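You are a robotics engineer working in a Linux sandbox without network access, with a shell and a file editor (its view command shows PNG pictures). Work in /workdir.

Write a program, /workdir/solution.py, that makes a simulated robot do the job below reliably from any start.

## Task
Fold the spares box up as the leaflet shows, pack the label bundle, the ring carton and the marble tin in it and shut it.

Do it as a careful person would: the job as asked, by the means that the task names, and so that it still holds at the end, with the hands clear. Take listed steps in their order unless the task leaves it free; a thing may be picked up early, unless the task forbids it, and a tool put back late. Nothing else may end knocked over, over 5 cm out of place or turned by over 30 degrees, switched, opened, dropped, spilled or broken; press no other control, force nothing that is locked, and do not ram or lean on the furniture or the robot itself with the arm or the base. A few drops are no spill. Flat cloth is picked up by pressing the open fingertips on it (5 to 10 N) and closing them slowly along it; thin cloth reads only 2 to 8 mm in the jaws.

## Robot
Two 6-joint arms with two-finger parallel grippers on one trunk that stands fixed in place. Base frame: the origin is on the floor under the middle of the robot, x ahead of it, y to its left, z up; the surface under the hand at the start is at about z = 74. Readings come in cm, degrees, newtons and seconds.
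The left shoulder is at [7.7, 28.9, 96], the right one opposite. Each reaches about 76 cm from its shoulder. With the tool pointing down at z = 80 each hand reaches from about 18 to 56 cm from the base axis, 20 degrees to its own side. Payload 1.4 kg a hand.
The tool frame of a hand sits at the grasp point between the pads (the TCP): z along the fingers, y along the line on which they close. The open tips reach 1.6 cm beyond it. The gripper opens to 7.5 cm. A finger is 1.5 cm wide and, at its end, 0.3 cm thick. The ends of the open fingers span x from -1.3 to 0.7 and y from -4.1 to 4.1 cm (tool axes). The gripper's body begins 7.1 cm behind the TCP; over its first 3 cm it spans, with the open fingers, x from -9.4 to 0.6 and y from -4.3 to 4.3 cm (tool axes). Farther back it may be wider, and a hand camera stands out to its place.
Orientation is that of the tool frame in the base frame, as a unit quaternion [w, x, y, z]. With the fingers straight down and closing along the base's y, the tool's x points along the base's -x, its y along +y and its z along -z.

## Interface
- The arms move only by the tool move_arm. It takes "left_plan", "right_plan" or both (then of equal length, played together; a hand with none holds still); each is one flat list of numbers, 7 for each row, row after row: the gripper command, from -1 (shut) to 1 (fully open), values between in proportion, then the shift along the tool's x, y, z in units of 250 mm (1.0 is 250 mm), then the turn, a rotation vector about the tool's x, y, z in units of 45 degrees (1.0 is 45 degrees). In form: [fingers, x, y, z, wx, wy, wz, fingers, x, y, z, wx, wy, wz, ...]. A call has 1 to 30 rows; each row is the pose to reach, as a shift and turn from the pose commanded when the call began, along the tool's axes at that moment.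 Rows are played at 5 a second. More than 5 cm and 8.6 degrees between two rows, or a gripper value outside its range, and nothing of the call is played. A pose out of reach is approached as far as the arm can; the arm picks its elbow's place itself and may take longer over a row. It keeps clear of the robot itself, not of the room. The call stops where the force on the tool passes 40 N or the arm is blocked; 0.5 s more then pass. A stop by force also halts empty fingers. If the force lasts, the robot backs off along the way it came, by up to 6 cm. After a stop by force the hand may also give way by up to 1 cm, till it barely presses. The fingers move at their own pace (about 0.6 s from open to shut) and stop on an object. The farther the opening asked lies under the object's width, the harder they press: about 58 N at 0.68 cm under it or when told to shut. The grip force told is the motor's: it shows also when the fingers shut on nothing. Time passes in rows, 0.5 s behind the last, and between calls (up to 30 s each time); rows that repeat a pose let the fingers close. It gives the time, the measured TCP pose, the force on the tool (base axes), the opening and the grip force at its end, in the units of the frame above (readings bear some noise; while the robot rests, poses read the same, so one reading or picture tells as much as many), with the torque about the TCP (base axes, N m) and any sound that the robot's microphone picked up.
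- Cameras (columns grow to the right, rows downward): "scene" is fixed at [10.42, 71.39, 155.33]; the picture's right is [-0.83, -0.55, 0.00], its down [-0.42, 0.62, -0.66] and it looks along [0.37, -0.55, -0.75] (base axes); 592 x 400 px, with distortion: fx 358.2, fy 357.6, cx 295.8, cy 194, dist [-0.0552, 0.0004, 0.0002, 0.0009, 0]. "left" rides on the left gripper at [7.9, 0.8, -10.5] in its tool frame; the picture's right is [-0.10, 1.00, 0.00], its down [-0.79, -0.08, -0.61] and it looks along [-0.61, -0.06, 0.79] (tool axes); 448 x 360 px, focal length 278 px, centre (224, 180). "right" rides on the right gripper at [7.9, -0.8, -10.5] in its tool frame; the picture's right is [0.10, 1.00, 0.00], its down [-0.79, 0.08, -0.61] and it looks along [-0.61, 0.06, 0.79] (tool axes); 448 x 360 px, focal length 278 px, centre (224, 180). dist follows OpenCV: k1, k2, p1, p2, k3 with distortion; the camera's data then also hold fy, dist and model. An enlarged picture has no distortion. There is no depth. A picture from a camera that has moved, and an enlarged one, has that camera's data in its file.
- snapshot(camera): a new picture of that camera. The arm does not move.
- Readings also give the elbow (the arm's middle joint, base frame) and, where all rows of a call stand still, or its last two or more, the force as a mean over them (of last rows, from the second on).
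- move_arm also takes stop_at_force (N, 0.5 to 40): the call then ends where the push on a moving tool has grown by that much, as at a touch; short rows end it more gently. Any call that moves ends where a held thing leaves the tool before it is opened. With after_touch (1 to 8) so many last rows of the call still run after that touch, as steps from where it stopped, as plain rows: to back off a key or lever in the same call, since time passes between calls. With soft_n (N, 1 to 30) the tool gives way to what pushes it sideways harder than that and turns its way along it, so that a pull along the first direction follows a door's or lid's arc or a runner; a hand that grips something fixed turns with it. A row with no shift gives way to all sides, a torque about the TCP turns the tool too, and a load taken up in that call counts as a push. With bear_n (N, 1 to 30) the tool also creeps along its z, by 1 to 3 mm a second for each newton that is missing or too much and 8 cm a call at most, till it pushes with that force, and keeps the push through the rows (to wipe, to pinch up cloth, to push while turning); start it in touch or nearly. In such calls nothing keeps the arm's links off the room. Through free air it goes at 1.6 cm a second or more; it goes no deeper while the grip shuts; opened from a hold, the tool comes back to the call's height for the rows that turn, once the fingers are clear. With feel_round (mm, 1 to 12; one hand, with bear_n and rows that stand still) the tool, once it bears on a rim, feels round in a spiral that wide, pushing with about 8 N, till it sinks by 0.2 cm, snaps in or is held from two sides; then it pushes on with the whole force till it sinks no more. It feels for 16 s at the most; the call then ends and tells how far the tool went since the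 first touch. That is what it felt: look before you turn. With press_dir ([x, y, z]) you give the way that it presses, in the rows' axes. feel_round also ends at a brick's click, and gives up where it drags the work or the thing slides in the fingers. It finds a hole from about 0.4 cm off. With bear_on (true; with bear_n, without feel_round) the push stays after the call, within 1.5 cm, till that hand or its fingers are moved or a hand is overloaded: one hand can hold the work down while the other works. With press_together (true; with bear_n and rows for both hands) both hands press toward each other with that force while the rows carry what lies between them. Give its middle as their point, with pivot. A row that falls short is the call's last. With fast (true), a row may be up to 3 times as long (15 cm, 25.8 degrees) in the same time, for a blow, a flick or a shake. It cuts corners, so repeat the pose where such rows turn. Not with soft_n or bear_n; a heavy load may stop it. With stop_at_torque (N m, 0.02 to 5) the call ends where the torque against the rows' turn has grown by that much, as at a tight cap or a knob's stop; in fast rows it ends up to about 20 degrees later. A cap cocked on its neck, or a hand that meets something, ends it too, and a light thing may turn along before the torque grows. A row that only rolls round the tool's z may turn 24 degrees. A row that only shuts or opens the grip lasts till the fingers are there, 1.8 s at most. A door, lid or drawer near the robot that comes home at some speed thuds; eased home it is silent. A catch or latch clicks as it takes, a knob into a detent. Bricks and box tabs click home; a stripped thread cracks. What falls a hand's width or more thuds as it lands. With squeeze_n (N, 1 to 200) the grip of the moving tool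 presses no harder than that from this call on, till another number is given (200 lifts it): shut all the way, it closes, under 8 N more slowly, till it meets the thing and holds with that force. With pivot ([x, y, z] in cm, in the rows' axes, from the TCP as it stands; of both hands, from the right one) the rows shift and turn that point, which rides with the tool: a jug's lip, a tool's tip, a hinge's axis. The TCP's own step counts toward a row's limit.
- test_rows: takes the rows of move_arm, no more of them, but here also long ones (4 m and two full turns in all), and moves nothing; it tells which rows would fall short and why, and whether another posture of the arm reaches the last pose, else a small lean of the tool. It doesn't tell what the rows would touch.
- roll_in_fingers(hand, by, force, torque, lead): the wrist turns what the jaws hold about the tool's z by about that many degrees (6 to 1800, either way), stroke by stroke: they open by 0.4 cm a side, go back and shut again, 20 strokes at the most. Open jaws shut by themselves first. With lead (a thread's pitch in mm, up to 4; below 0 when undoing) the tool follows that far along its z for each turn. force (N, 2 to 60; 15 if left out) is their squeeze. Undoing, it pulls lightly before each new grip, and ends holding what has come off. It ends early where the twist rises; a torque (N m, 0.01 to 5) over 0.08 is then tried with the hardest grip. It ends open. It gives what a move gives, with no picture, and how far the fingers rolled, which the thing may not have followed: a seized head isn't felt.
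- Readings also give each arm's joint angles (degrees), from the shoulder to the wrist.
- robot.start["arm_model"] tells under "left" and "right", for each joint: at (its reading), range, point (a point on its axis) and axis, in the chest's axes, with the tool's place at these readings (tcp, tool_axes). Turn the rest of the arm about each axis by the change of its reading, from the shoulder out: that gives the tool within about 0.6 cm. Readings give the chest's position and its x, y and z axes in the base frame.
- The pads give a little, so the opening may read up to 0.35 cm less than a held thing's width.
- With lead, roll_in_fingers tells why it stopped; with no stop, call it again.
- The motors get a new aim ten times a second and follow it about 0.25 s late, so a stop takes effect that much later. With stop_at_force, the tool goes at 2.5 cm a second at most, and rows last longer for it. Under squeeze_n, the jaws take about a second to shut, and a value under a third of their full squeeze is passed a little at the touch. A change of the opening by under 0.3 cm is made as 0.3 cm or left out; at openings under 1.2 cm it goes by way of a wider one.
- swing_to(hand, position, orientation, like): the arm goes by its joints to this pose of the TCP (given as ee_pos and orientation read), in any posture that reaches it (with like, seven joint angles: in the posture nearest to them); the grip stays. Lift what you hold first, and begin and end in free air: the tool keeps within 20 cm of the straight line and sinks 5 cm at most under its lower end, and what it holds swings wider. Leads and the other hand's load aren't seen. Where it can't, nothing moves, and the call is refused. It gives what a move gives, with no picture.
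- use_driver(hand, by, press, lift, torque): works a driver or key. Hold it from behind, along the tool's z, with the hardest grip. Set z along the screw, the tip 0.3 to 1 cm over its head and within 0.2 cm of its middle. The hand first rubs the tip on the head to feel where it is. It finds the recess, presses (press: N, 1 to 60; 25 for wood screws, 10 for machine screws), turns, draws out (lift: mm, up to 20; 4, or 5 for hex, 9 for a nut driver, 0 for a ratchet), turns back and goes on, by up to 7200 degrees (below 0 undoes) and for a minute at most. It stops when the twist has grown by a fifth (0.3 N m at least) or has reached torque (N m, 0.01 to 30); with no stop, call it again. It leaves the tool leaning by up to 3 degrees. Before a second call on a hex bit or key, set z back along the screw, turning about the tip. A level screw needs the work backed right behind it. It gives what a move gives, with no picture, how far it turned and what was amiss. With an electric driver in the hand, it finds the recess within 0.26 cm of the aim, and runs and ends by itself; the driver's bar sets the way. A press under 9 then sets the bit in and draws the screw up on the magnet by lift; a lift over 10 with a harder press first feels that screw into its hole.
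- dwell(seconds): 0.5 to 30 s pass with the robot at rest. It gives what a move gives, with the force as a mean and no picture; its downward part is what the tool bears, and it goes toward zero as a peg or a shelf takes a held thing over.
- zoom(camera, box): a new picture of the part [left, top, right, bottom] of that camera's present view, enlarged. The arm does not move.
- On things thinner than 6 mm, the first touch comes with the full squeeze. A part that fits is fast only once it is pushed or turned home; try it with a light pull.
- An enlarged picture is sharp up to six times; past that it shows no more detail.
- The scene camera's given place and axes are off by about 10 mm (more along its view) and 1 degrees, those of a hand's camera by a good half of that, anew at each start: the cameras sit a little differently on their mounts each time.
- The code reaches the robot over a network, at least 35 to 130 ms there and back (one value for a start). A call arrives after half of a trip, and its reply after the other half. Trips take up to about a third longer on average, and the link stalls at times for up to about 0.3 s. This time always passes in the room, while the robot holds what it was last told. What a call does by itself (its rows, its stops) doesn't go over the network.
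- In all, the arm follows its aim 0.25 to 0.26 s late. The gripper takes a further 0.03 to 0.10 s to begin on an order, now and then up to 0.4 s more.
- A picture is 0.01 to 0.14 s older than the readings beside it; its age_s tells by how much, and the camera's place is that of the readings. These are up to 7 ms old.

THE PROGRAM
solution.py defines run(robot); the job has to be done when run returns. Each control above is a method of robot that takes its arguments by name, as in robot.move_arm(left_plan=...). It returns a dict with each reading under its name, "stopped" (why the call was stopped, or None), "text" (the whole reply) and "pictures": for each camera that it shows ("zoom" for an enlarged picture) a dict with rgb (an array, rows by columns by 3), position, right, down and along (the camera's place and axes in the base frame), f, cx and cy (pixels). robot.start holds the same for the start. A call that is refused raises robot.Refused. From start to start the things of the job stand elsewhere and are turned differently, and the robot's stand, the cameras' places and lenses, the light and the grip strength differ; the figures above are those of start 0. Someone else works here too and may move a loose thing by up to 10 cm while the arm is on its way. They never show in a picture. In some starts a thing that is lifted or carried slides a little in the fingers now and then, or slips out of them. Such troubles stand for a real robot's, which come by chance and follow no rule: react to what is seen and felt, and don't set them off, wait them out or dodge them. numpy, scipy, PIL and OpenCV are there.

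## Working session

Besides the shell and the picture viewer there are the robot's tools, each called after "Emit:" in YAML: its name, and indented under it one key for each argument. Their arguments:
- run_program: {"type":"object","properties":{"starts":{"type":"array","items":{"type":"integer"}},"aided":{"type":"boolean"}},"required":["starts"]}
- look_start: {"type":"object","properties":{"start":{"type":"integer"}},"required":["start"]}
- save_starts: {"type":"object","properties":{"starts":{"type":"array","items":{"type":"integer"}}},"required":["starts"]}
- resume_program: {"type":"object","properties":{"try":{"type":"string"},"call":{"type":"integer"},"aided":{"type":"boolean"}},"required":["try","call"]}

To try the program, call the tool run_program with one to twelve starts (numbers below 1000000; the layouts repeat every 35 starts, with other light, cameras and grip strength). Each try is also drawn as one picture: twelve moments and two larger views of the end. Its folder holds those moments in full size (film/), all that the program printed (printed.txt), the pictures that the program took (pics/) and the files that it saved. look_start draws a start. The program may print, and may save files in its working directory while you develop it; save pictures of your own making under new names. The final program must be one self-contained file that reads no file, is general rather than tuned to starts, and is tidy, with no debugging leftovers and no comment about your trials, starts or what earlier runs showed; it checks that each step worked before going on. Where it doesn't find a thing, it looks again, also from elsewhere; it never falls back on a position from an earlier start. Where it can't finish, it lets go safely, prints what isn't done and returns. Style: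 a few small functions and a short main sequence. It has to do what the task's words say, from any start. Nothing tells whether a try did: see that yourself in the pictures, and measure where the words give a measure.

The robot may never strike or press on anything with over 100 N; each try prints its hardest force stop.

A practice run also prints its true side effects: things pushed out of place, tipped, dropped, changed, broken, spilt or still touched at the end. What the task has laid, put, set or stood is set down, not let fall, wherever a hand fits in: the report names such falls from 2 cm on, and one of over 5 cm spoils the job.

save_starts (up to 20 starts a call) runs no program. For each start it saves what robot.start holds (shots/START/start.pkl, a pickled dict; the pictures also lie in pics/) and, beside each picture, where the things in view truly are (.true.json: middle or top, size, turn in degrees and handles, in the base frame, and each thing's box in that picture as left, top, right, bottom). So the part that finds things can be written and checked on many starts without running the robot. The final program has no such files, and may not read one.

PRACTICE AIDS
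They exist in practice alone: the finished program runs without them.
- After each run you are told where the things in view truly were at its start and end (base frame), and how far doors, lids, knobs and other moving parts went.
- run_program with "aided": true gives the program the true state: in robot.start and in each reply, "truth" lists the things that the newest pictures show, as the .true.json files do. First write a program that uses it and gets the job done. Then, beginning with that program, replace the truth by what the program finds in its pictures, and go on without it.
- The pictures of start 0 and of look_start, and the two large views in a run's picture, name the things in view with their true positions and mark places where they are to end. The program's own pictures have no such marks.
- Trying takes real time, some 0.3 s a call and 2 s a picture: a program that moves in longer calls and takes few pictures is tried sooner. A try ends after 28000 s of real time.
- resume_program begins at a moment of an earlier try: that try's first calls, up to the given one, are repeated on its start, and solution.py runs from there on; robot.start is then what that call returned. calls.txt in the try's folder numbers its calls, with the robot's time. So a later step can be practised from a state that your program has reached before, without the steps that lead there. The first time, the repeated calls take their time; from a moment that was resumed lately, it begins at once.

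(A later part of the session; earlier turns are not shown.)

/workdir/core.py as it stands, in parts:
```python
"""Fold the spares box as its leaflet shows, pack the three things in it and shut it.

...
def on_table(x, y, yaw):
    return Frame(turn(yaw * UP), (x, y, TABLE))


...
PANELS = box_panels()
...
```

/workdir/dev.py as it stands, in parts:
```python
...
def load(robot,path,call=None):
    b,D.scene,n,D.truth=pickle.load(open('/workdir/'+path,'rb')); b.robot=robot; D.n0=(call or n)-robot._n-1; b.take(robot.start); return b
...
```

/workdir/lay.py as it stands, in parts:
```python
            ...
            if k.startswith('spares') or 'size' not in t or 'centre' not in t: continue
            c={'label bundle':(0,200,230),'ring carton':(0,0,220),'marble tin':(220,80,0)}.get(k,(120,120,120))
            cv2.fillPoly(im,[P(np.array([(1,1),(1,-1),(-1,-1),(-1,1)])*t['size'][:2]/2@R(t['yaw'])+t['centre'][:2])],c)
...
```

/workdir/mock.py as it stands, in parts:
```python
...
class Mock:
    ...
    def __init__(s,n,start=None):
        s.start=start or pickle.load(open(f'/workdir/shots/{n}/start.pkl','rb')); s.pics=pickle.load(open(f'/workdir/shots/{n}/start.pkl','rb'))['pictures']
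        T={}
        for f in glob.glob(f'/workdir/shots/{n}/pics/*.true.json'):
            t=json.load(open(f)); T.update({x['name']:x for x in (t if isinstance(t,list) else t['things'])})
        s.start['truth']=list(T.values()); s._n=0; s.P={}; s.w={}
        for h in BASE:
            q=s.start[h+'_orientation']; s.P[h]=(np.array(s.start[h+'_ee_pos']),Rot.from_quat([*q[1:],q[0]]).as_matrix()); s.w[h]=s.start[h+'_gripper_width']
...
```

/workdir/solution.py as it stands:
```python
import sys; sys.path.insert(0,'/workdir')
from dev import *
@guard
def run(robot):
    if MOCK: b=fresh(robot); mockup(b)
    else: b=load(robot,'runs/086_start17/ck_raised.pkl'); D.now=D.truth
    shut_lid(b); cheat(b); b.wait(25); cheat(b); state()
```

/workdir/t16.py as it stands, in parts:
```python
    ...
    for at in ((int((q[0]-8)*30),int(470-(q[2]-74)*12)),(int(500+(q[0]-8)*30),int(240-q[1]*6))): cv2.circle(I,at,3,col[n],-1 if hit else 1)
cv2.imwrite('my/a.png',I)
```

View /workdir/runs/087_start17/film.png

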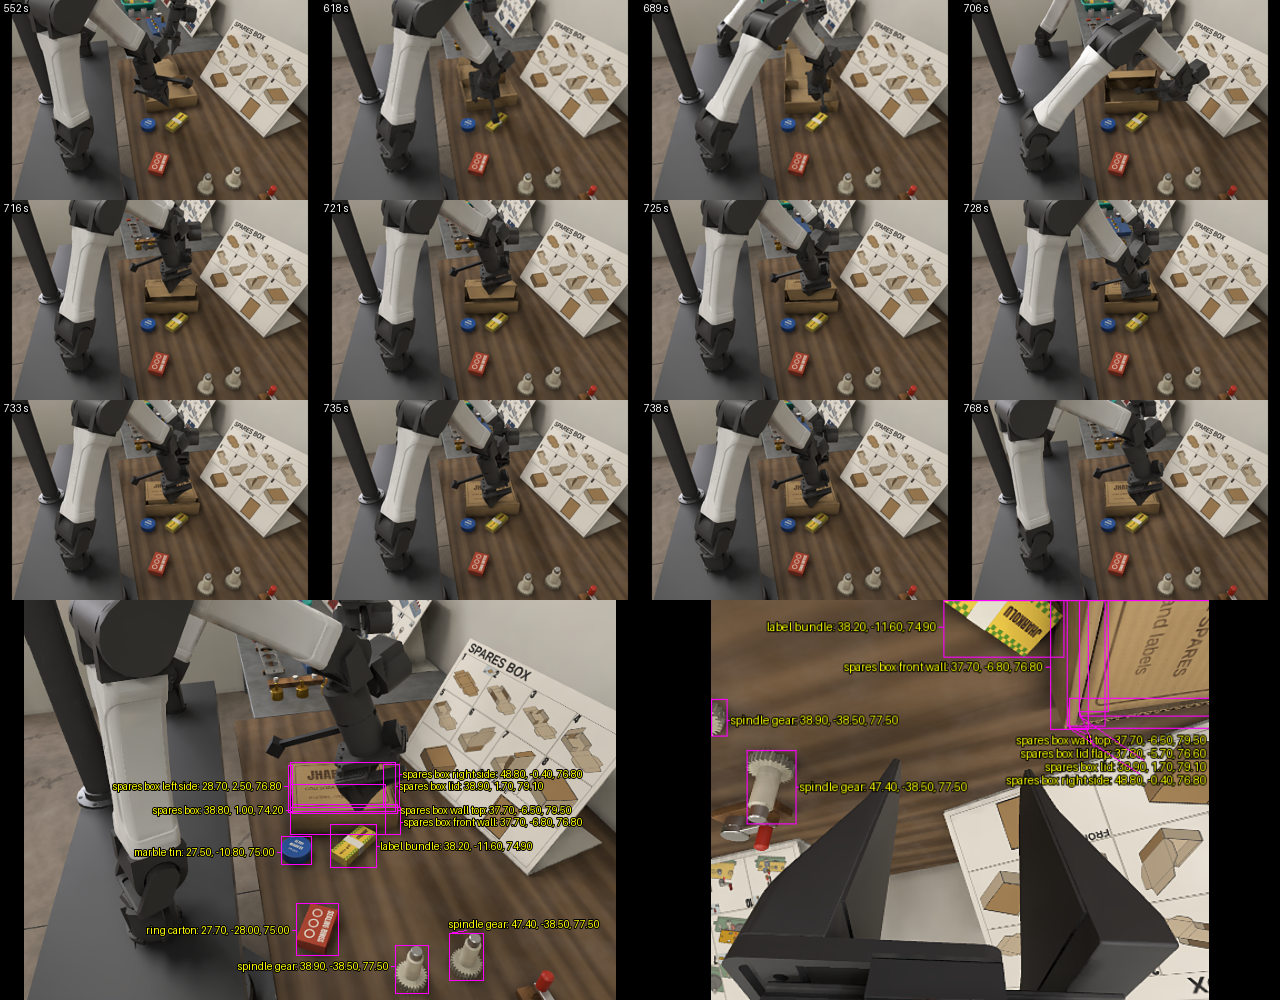

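```bash
cd /workdir; sed -n 40,240p parts/2_vis.py; cat my/sol_sides.py
```

```text
    frames = {None: Frame()}
    for name, panel in PANELS.items():
        R, pivot = turn(angles.get(name, 0) * np.array([*panel.axis, 0.0])), np.array([*panel.hinge, CARD / 2])
        frames[name] = frames[panel.parent] @ Frame(R, pivot - R @ pivot)
    return frames


def within(points, corners, margin=0.0):
    """Which flat points lie in a panel, taken as convex and grown by a margin."""
    hull = cv2.convexHull(np.float32(corners))[:, 0]
    sides = np.roll(hull, -1, axis=0) - hull
    outward = np.c_[sides[:, 1], -sides[:, 0]] / np.linalg.norm(sides, axis=1)[:, None]
    return np.all(points[:, :2] @ outward.T - (hull * outward).sum(1) < margin, axis=1)


def cut_edges(step=0.5):
    """Points along the blank's cut edges: their panels' numbers, flat places and outward normals."""
    found = []
    for number, (name, panel) in enumerate(PANELS.items()):
        corners = np.array(panel.corners)
        for a, b in zip(corners, np.roll(corners, -1, axis=0)):
            length = np.linalg.norm(b - a)
            count, normal = round(length / step), np.array([b[1] - a[1], a[0] - b[0]]) / length
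            found += [(number, *(a + (b - a) * (k + 0.5) / count), 0, *normal, 0) for k in range(count if length > 0.5 else 0)]
    found = np.array(found)
    beyond = found[:, 1:4] + 0.05 * found[:, 4:]
    found = found[~np.any([within(beyond, panel.corners) & (found[:, 0] != number)
                           for number, panel in enumerate(PANELS.values())], axis=0)]
    return found[:, 0].astype(int), found[:, 1:4] + CARD / 2 * UP, found[:, 4:]


EDGE_PANEL, EDGE_POINT, EDGE_NORMAL = cut_edges()


def place_points(frames, owners, points):
    names = list(PANELS)
    R, t = np.array([frames[name].R for name in names]), np.array([frames[name].t for name in names])
    return np.einsum("nij,nj->ni", R[owners], points) + t[owners]


def first_panel(frames, eye, points, margin=0.0):
    """For rays from the eye through points: the nearest panel met (-1 for none) and where (1 is at the point)."""
    nearest, depth = np.full(len(points), -1), np.full(len(points), np.inf)
    for number, (name, panel) in enumerate(PANELS.items()):
        start, rays = frames[name].inv(eye), (points - eye) @ frames[name].R
        share = (CARD / 2 - start[2]) / np.where(abs(rays[:, 2]) < 1e-6, 1e-6, rays[:, 2])
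        met = (share > 0) & (share < depth) & within(start + share[:, None] * rays, panel.corners, margin)
        nearest[met], depth[met] = number, share[met]
    return nearest, depth


# ---------------------------------------------------------------- pictures

def stated_camera(picture):
    return Frame(np.column_stack([picture["right"], picture["down"], picture["along"]]), picture["position"])


def pixels(picture, points):
    """Where points, given in the camera's frame, show in its picture."""
    x, y = (points[..., k] / np.maximum(points[..., 2], 0.1) for k in (0, 1))
    if "dist" in picture:
        k1, k2, p1, p2, k3 = picture["dist"]
        r = np.minimum(x * x + y * y, 2)
        gain = 1 + r * (k1 + r * (k2 + r * k3))
        x, y = x * gain + 2 * p1 * x * y + p2 * (r + 2 * x * x), y * gain + p1 * (r + 2 * y * y) + 2 * p2 * x * y
    return np.stack([picture["f"] * x + picture["cx"], picture.get("fy", picture["f"]) * y + picture["cy"]], -1)


def sample(image, at, border=cv2.BORDER_CONSTANT):
    at = at.astype(np.float32)
    return cv2.remap(image, at[..., 0], at[..., 1], cv2.INTER_LINEAR, borderMode=border)


def shades(picture):
    """The picture's log brightness, and where it is brown as card and table are, not grey as the robot is."""
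    rgb = cv2.GaussianBlur(picture["rgb"].astype(np.float32), (0, 0), 0.8) + 4
    brown = (rgb[..., 0] - rgb[..., 2]) / (rgb[..., 0] + rgb[..., 2]) > 0.13
    return np.log(rgb[..., 0] + rgb[..., 1]), cv2.erode(brown.astype(np.float32), np.ones((3, 3)))


def slopes(light, brown, blur, floor):
    """The direction in which the brightness grows, weakened where it hardly changes."""
    slope = np.dstack(np.gradient(cv2.GaussianBlur(light, (0, 0), blur)))
    return (slope * (brown / (np.linalg.norm(slope, axis=-1) + floor))[..., None]).astype(np.float32)


def rim(frames, eye):
    """The cut edges that the eye sees against the table: their panels, flat points and flat outward normals."""
    eyes = np.array([frames[name].inv(eye) for name in PANELS])[EDGE_PANEL] - EDGE_POINT
    facing = np.sign(eyes[:, 2]) * np.where((eyes * EDGE_NORMAL).sum(1) > 0, -1, 1)
    points = EDGE_POINT + np.outer(facing, UP) * CARD / 2
    free = first_panel(frames, eye, place_points(frames, EDGE_PANEL, EDGE_POINT + 0.45 * EDGE_NORMAL))[0] < 0
    return EDGE_PANEL[free], points[free], EDGE_NORMAL[free]


def search_blank(picture, camera):
    """The place of the flat blank that fits the picture best, and how well (0 to 1)."""
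    scale, half = 1.5, 57
    x, y = np.meshgrid(np.arange(-10, 100, 1 / scale), np.arange(-45, 75, 1 / scale), indexing="ij")
    at = pixels(picture, camera.inv(np.dstack([x, y, np.full_like(x, TABLE)])))
    light, brown = shades(picture)
    slope = slopes(sample(light, at, cv2.BORDER_REPLICATE), sample(brown, at), 0.8, 0.06)
    _, points, normals = rim(folded({}), 100 * UP)
    found = []
    for yaw in range(-180, 180, 3):
        stencil, R = np.zeros((2 * half + 1, 2 * half + 1, 2), np.float32), turn(yaw * UP)
        cells = np.round(points @ R.T * scale).astype(int) + half
        np.add.at(stencil, (cells[:, 0], cells[:, 1]), -(normals @ R.T)[:, :2])
        score = sum(cv2.filter2D(slope[..., k], -1, stencil[..., k], borderType=cv2.BORDER_CONSTANT) for k in (0, 1))
        found.append((score.max() / len(points), x.flat[score.argmax()], y.flat[score.argmax()], yaw))
    score, *place = max(found)
    return on_table(*place), score


def nudged(frame, change):
    return Frame(turn(change[3:6]) @ frame.R, frame.t + change[:3])


def in_picture(picture, camera, frames, edges):
    """Pixels of edge points and the outward normals there."""
    owners, points, normals = edges
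    at, on, out = (pixels(picture, camera.inv(place_points(frames, owners, points + 0.1 * shift)))
                   for shift in (0, np.cross(UP, normals), normals))
    across = (on - at)[:, ::-1] * (1, -1)
    across /= np.linalg.norm(across, axis=1, keepdims=True) + 1e-9
    return at, across * np.sign(((out - at) * across).sum(1))[:, None]


def edge_offsets(light, brown, at, across, reach):
    """How far along each normal the picture falls from bright to dark, and where it clearly does."""
    steps = np.arange(-reach - 2, reach + 2.1, 0.5)
    lines = at[:, None] + steps[:, None] * across[:, None]
    values, usable, steps = sample(light, lines), sample(brown, lines) > 0.9, steps[2:-2]
    fall = np.where(usable[:, :-4] & usable[:, 4:], values[:, :-4] - values[:, 4:], 0)
    best = (fall * (1 - 0.5 * (steps / (reach + 1)) ** 2))[:, 1:-1].argmax(1) + 1
    a, b, c = (fall[np.arange(len(best)), best + k] for k in (-1, 0, 1))
    return steps[best] + 0.25 * np.clip((a - c) / np.minimum(a - 2 * b + c, -1e-6), -2, 2), (b > 0.07) & (a > 0) & (c > 0)


def aim_camera(picture, camera, sweep=10):
    """Turn a roughly known camera (box frame) till the flat blank's outline lies on the picture's edges."""
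    slope = slopes(*shades(picture), 3, 0.02)[..., ::-1].copy()
    frames = folded({})
    edges = [part[::2] for part in rim(frames, camera.t)]
    swings = [(i, j) for i in range(-sweep, sweep + 1) for j in range(-sweep, sweep + 1)]
    found = []
    for twist in range(-8, 9, 2):
        R = camera.R @ turn([(i, j, twist) for i, j in swings])
        across = in_picture(picture, Frame(camera.R @ turn(twist * UP), camera.t), frames, edges)[1]
        score = -(sample(slope, pixels(picture, (edges[1] - camera.t) @ R)) * across).sum((1, 2))
        found.append((score.max(), R[score.argmax()]))
    return Frame(max(found, key=lambda item: item[0])[1], camera.t)


def fit_edges(picture, model, spread, reaches):
    """Fit the numbers that model turns into (camera in the box frame, panel frames) to the picture's edges.

    They are expected near zero, within spread. Gives them, their information matrix and the matched points' panels.
    """
    light, brown = shades(picture)
    x, prior = np.zeros(len(spread)), np.diag(1.0 / np.square(spread))
    for reach in reaches:
        camera, frames = model(x)
        edges = rim(frames, camera.t)
        at, across = in_picture(picture, camera, frames, edges)
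        offset, clear = edge_offsets(light, brown, at, across, reach)
        owners, points, target, across = edges[0][clear], edges[1][clear], ((at * across).sum(1) + offset)[clear], across[clear]

        def miss(x):
            camera, frames = model(x)
            return (pixels(picture, camera.inv(place_points(frames, owners, points))) * across).sum(1) - target

        error = miss(x)
        slope = np.array([(miss(x + 0.01 * step) - error) / 0.01 for step in np.eye(len(x))]).T
        change = np.zeros(len(x))
        for _ in range(5):
            weight = 0.25 / (1 + ((error + slope @ change) / (reach / 3)) ** 2) ** 2
            information = (slope.T * weight) @ slope
            change = -np.linalg.solve(information + prior, (slope.T * weight) @ error + prior @ x)
        x = x + change
    return x, information, owners[abs(miss(x)) < 1.5]


def fingertip_pixels(pictures):
    """Where the two open fingertips show: they stay grey while the brown ground behind them changes."""
    rgb = np.array([picture["rgb"] for picture in pictures], np.float32)
    tint = cv2.GaussianBlur(np.percentile(rgb[..., 0] - rgb[..., 2], 70, axis=0), (0, 0), 0.7)
    tips = []
    for columns in (slice(85, 205), slice(240, 360)):
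        part = tint[95:215, columns]
        grey = part < (np.median(part[:15]) + np.percentile(part, 3)) / 2.4
        labels = cv2.connectedComponents(grey.astype(np.uint8))[1]
        rows, cols = np.nonzero(labels == np.bincount(labels[-1][labels[-1] > 0]).argmax())
        tips.append((cols[rows < rows.min() + 5].mean() + columns.start, rows.min() + 95))
    return np.array(tips)


import sys; sys.path.insert(0,'/workdir')
from dev import *
@guard
def run(robot):
    b=fresh(robot); D.verbose=False
    if MOCK: mockup(b)
    else:
        find_blank(b); log('found',fm(b.box.t),b.box.yaw,angs(),b.left.flaws)
        D.verbose=True
        lay_out(b,on_table(37.5,15,0)); log('laid',fm(b.box.t),b.box.yaw,angs())
        D.verbose=False; park(b,b.right); gauge(b,b.left,2.5); park(b,b.left); log(fm(b.box.t),b.box.yaw,b.left.flaws); gauge(b,b.right,.01); log(b.right.flaws); park(b,b.right)
    save(b,'cal'); D.verbose=True; see(b)
    for s in (-1,1):
        fold_side(b,s); see(b)
    state(); save(b,'sides')
    if not MOCK: return
    fold_ears(b); fold_front(b); roll_front(b); let_go(b,b.right); let_go(b,b.left)
```

```bash
cd /workdir; cat > t18.py <<'E'
import json,glob,numpy as np,cv2
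from core import *
im=np.full((4*330,5*360,3),255,np.uint8)
for n in range(20):
    T={}
    for f in glob.glob(f'shots/{n}/pics/*.true.json'):
        t=json.load(open(f)); T.update({x['name']+str(x.get('centre') if 'spares' not in x['name'] and x['name'] not in('label bundle','ring carton','marble tin') else ''):x for x in (t if isinstance(t,list) else t['things'])})
    c=im[(n//5)*330:(n//5+1)*330,(n%5)*360:(n%5+1)*360]; P=lambda p:np.int32(np.c_[(62-p[:,1])*3.2,(95-p[:,0])*3.6])
    for k in range(-40,70,10): cv2.polylines(c,[P(np.array([[10,k],[90,k]]))],0,(200,200,200) if k else (120,120,120))
    for k in range(10,100,10): cv2.polylines(c,[P(np.array([[k,-48],[k,60]]))],0,(200,200,200))
    b=T['spares box']; F=on_table(*b['centre'][:2],b['yaw'])
    for G,col in ((F,(40,110,160)),(on_table(37.5,15,0),(0,200,0))):
        for p in PANELS.values(): cv2.polylines(c,[P(G(np.c_[np.array(p.corners),np.zeros(len(p.corners))]))],1,col)
    for k,t in T.items():
        if 'spares' in k or 'size' not in t or 'centre' not in t: continue
        G=on_table(*t['centre'][:2],t.get('yaw',0)); a,d=np.array(t['size'][:2])/2
        col={'label bundle':(0,200,230),'ring carton':(0,0,255),'marble tin':(255,0,0)}.get(k,(90,90,90))
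        cv2.fillPoly(c,[P(G(np.array([[a,d,0],[-a,d,0],[-a,-d,0],[a,-d,0]])))],col)
    cv2.putText(c,str(n),(5,20),0,.7,(0,0,0),2)
cv2.imwrite('my/a.png',im)
E
python3 t18.py
```

```text
(no output)
```

View /workdir/my/a.png

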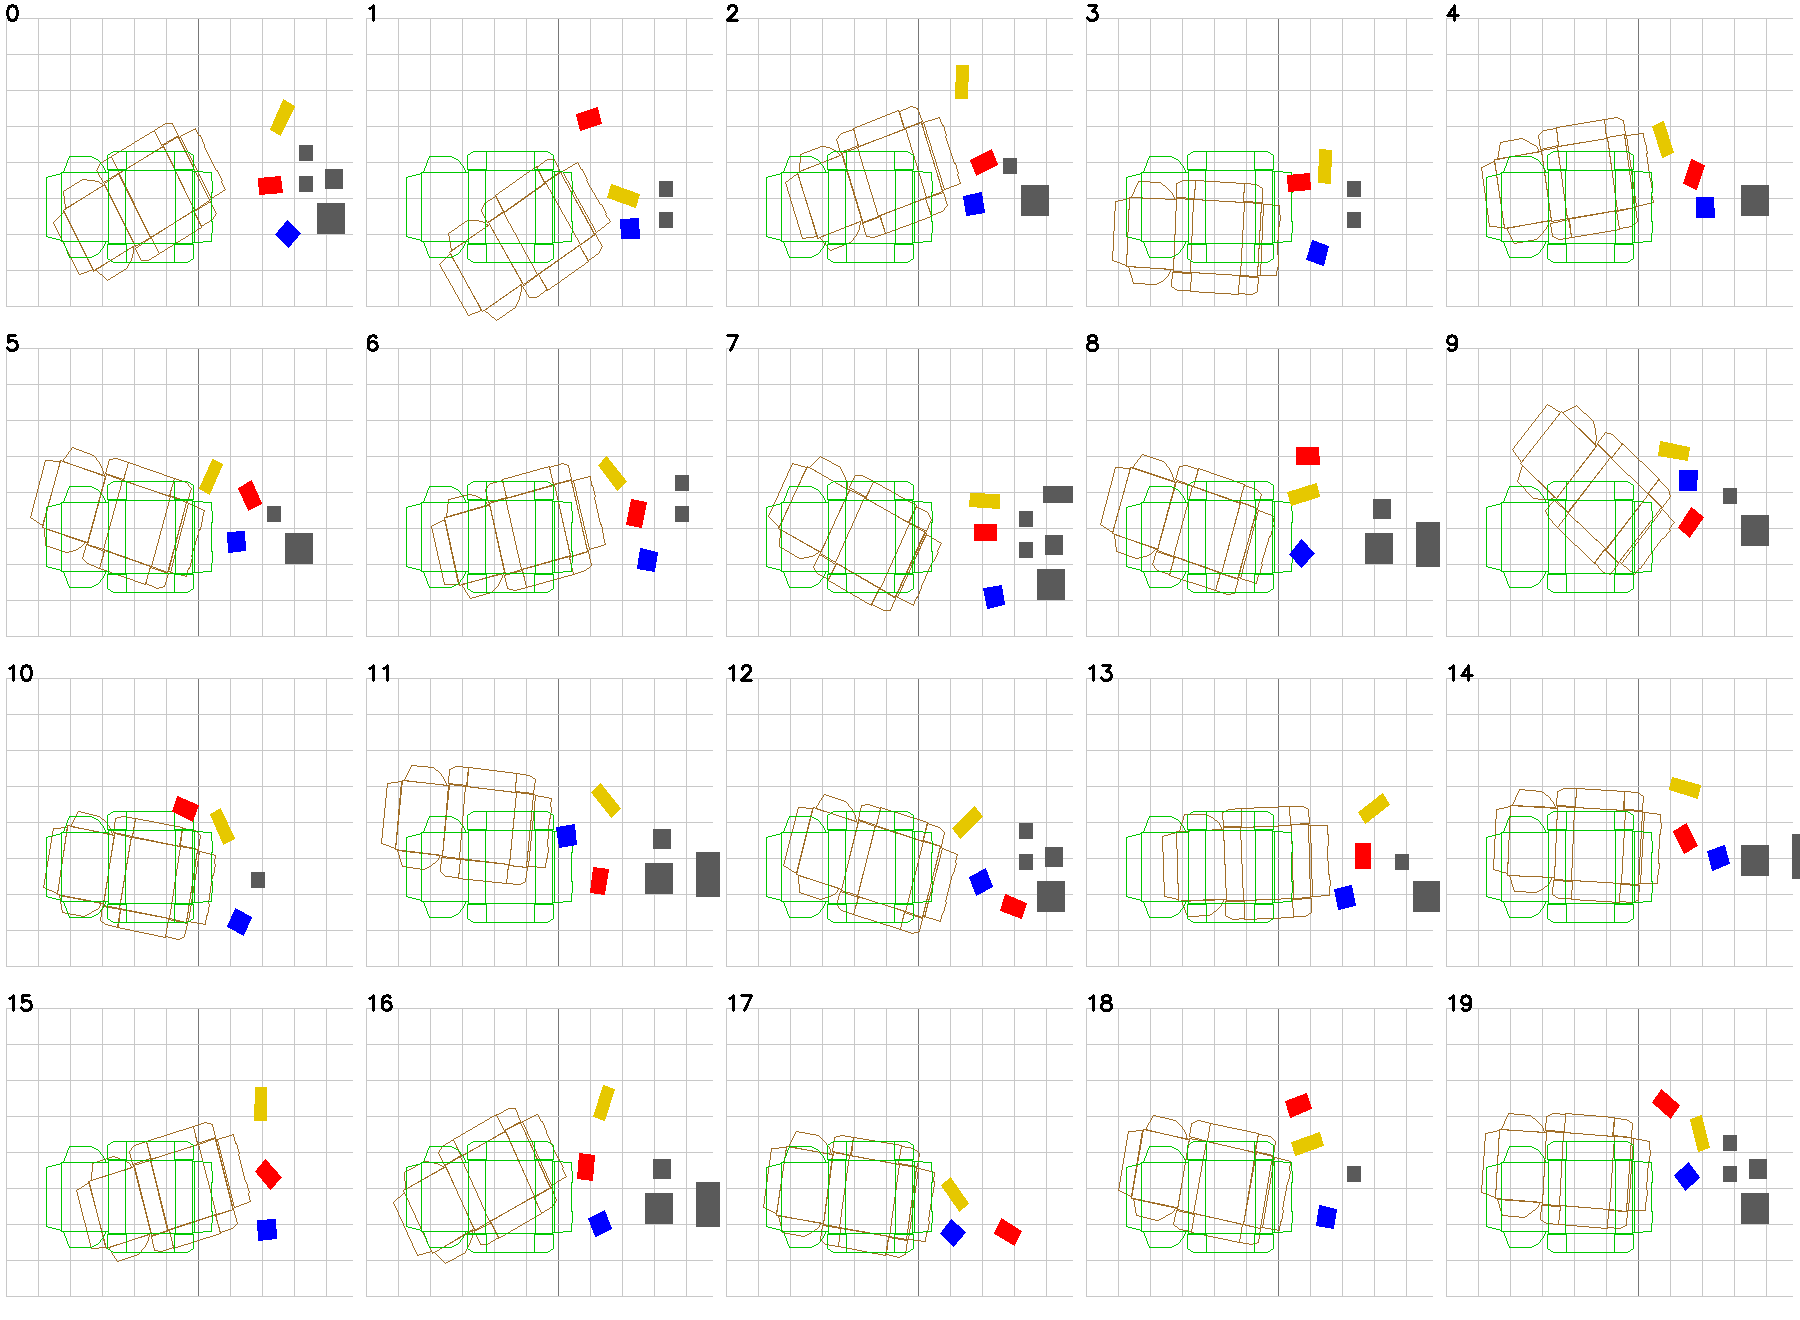

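```bash
cd /workdir; ls runs/065_start17 runs/064_start17; for r in 063 064 065 071; do echo "== $r"; cat runs/${r}_start17/solution.py 2>/dev/null | tail -n +3; done; echo; cat runs/064_start17/log.txt | tail -14;  cat runs/065_start17/log.txt | tail -8
```

```text
runs/064_start17:
calls.txt
ck_front.pkl
film
film.png
log.txt
pics
pics.pkl
printed.txt
solution.py

runs/065_start17:
calls.txt
ck_front.pkl
film
film.png
log.txt
pics
pics.pkl
printed.txt
solution.py
== 063
@guard
def run(robot):
    b=load(robot,'runs/062_start17/ck_front.pkl',152); D.now=D.truth
    f=Front(b,b.right)
    def ex(): log('   ',[D.now[k]['now'] for k in ('front wall','wall top','inner wall')],D.last['right_gripper_width'],D.last['right_grasp_force'])
    ex()
    f.move(f.at((0.35,8),0,4),f.at((0.35,7),0,0)); f.move(*[f.at((0.35,7),0,0)]*3)
    for n in (5,12,20,28): f.move(*[f.at((0.35,5.7),0,0,0,(0,-n))]*3); ex()
    log(D.last['text'])
    f.move(f.at((0.35,7),0,0),f.at((0.35,8),0,4),f.at((0.35,8),0,4),f.at((0.35,1.0),0,4))
    for lean in (0,-4,-8):
        f.move(*[f.at((0.35,1.0),lean,0)]*6,squeeze_n=200); ex()
    f.move(*[f.at((0.35,1.0),0,4)]*4,f.at((0.35,8),0,4)); ex()
    let_go(b,b.left,b.right); 
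    b.move(b.left,way(b.box(-3,3,7),pointing(180+30,25,270))); b.picture('left'); robot.zoom(camera='left',box=[100,0,400,240])
    state(); save(b,'front')
== 064
@guard
def run(robot):
    b=load(robot,'runs/062_start17/ck_front.pkl',152); D.now=D.truth
    def ex(): log('   ',[D.now[k]['now'] for k in ('front wall','wall top','inner wall') if k in D.now],[k for k in D.last if 'left' not in k and 'right' not in k])
    let_go(b,b.left,b.right); park(b,b.right)
    R=b.box.R@pointing(90); p=b.box(0,-7.4,5.7)
    come_in(b,b.left,way(p+3*UP,R,5),way(p+0.8*UP,R,5,step=.7))
    for n in (5,10,16,24,32): b.move(b.left,*[way(p,R,5,push=-n*UP)]*3); ex()
    let_go(b,b.left,height=10); see(b); ex()
    state(); save(b,'front')
== 065
@guard
def run(robot):
    b=load(robot,'runs/063_start17/ck_front.pkl',167); D.now=D.truth
    def ex(): log('   ',[D.now[k]['now'] for k in ('front wall','wall top','inner wall') if k in D.now])
    let_go(b,b.left,height=10); park(b,b.right)
    R=b.box.R@pointing(90); p=b.box(0,-7.4,5.7)
    come_in(b,b.left,way(p+3*UP,R,5),way(p+0.8*UP,R,5,step=.7))
    for n in (5,10,16,24,32): b.move(b.left,*[way(p,R,5,push=-n*UP)]*3); ex()
    let_go(b,b.left,height=10); see(b); ex()
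    state(); save(b,'front')
== 071
@guard
def run(robot):
    if MOCK: b=fresh(robot); mockup(b); D.verbose=False
    else: b=load(robot,'runs/065_start17/ck_front.pkl',177); D.now=D.truth
    park(b,b.left)
    cheat(b)
    slide(b,{b.left:(0,24),b.right:(0,0)},on_table(36.7,1.5,0)); let_go(b,b.left,b.right)
    cheat(b); save(b,'shifted')
    for name in (('wing',-1),('wing',1),'flap'):
        fold_lid_panel(b,name); cheat(b); state()
    save(b,'wings')

    [89.8, 69.9, 108.3] ['stopped', 'text', 't', 'chest position', 'chest axes', 'truth', 'pictures']
157 run l -0.3,-7.3,5.5 e-0.3,0.1,-0.2 F1,-2,11 w5.0 
    [89.8, 69.9, 108.2] ['stopped', 'text', 't', 'chest position', 'chest axes', 'truth', 'pictures']
158 run l -0.3,-7.3,5.5 e-0.3,0.1,-0.2 F-1,-1,12 w5.0 
    [89.8, 70.0, 108.1] ['stopped', 'text', 't', 'chest position', 'chest axes', 'truth', 'pictures']
159 run l -0.3,-7.4,5.4 e-0.3,0.0,-0.3 F-3,2,18 w5.0 
    [89.7, 70.1, 108.0] ['stopped', 'text', 't', 'chest position', 'chest axes', 'truth', 'pictures']
160 run l -0.3,-7.3,5.4 e-0.3,0.1,-0.3 F-2,-1,25 w5.0 
    [89.7, 70.2, 107.8] ['stopped', 'text', 't', 'chest position', 'chest axes', 'truth', 'pictures']
161 let_go l -0.2,14.3,9.7 e-0.3,0.3,-0.3 F3,-1,-0 w5.0 
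see  
    [70.0] ['stopped', 'text', 't', 'chest position', 'chest axes', 'truth', 'pictures']
 {'ls': 88, 'fw': 90, 'lbe': 82, 'wt': 70, 'rs': 88, 'lfe': 90, 'iw': 108, 'rbe': 84, 'rfe': 90}
CK front 162
    [89.5, 82.6, 96.5]
174 run l -0.4,-7.3,5.2 e-0.4,0.1,-0.5 F-2,1,23 w4.9 wt=90 iw=90
    [89.7, 89.8, 89.5]
175 let_go l 0.2,14.2,9.8 e0.1,0.2,-0.2 F4,-2,0 w4.9 
see  
    [90.1]
 {'ls': 89, 'fw': 90, 'lbe': 82, 'wt': 90, 'rs': 89, 'lfe': 90, 'iw': 90, 'rbe': 84, 'rfe': 90}
CK front 176
```

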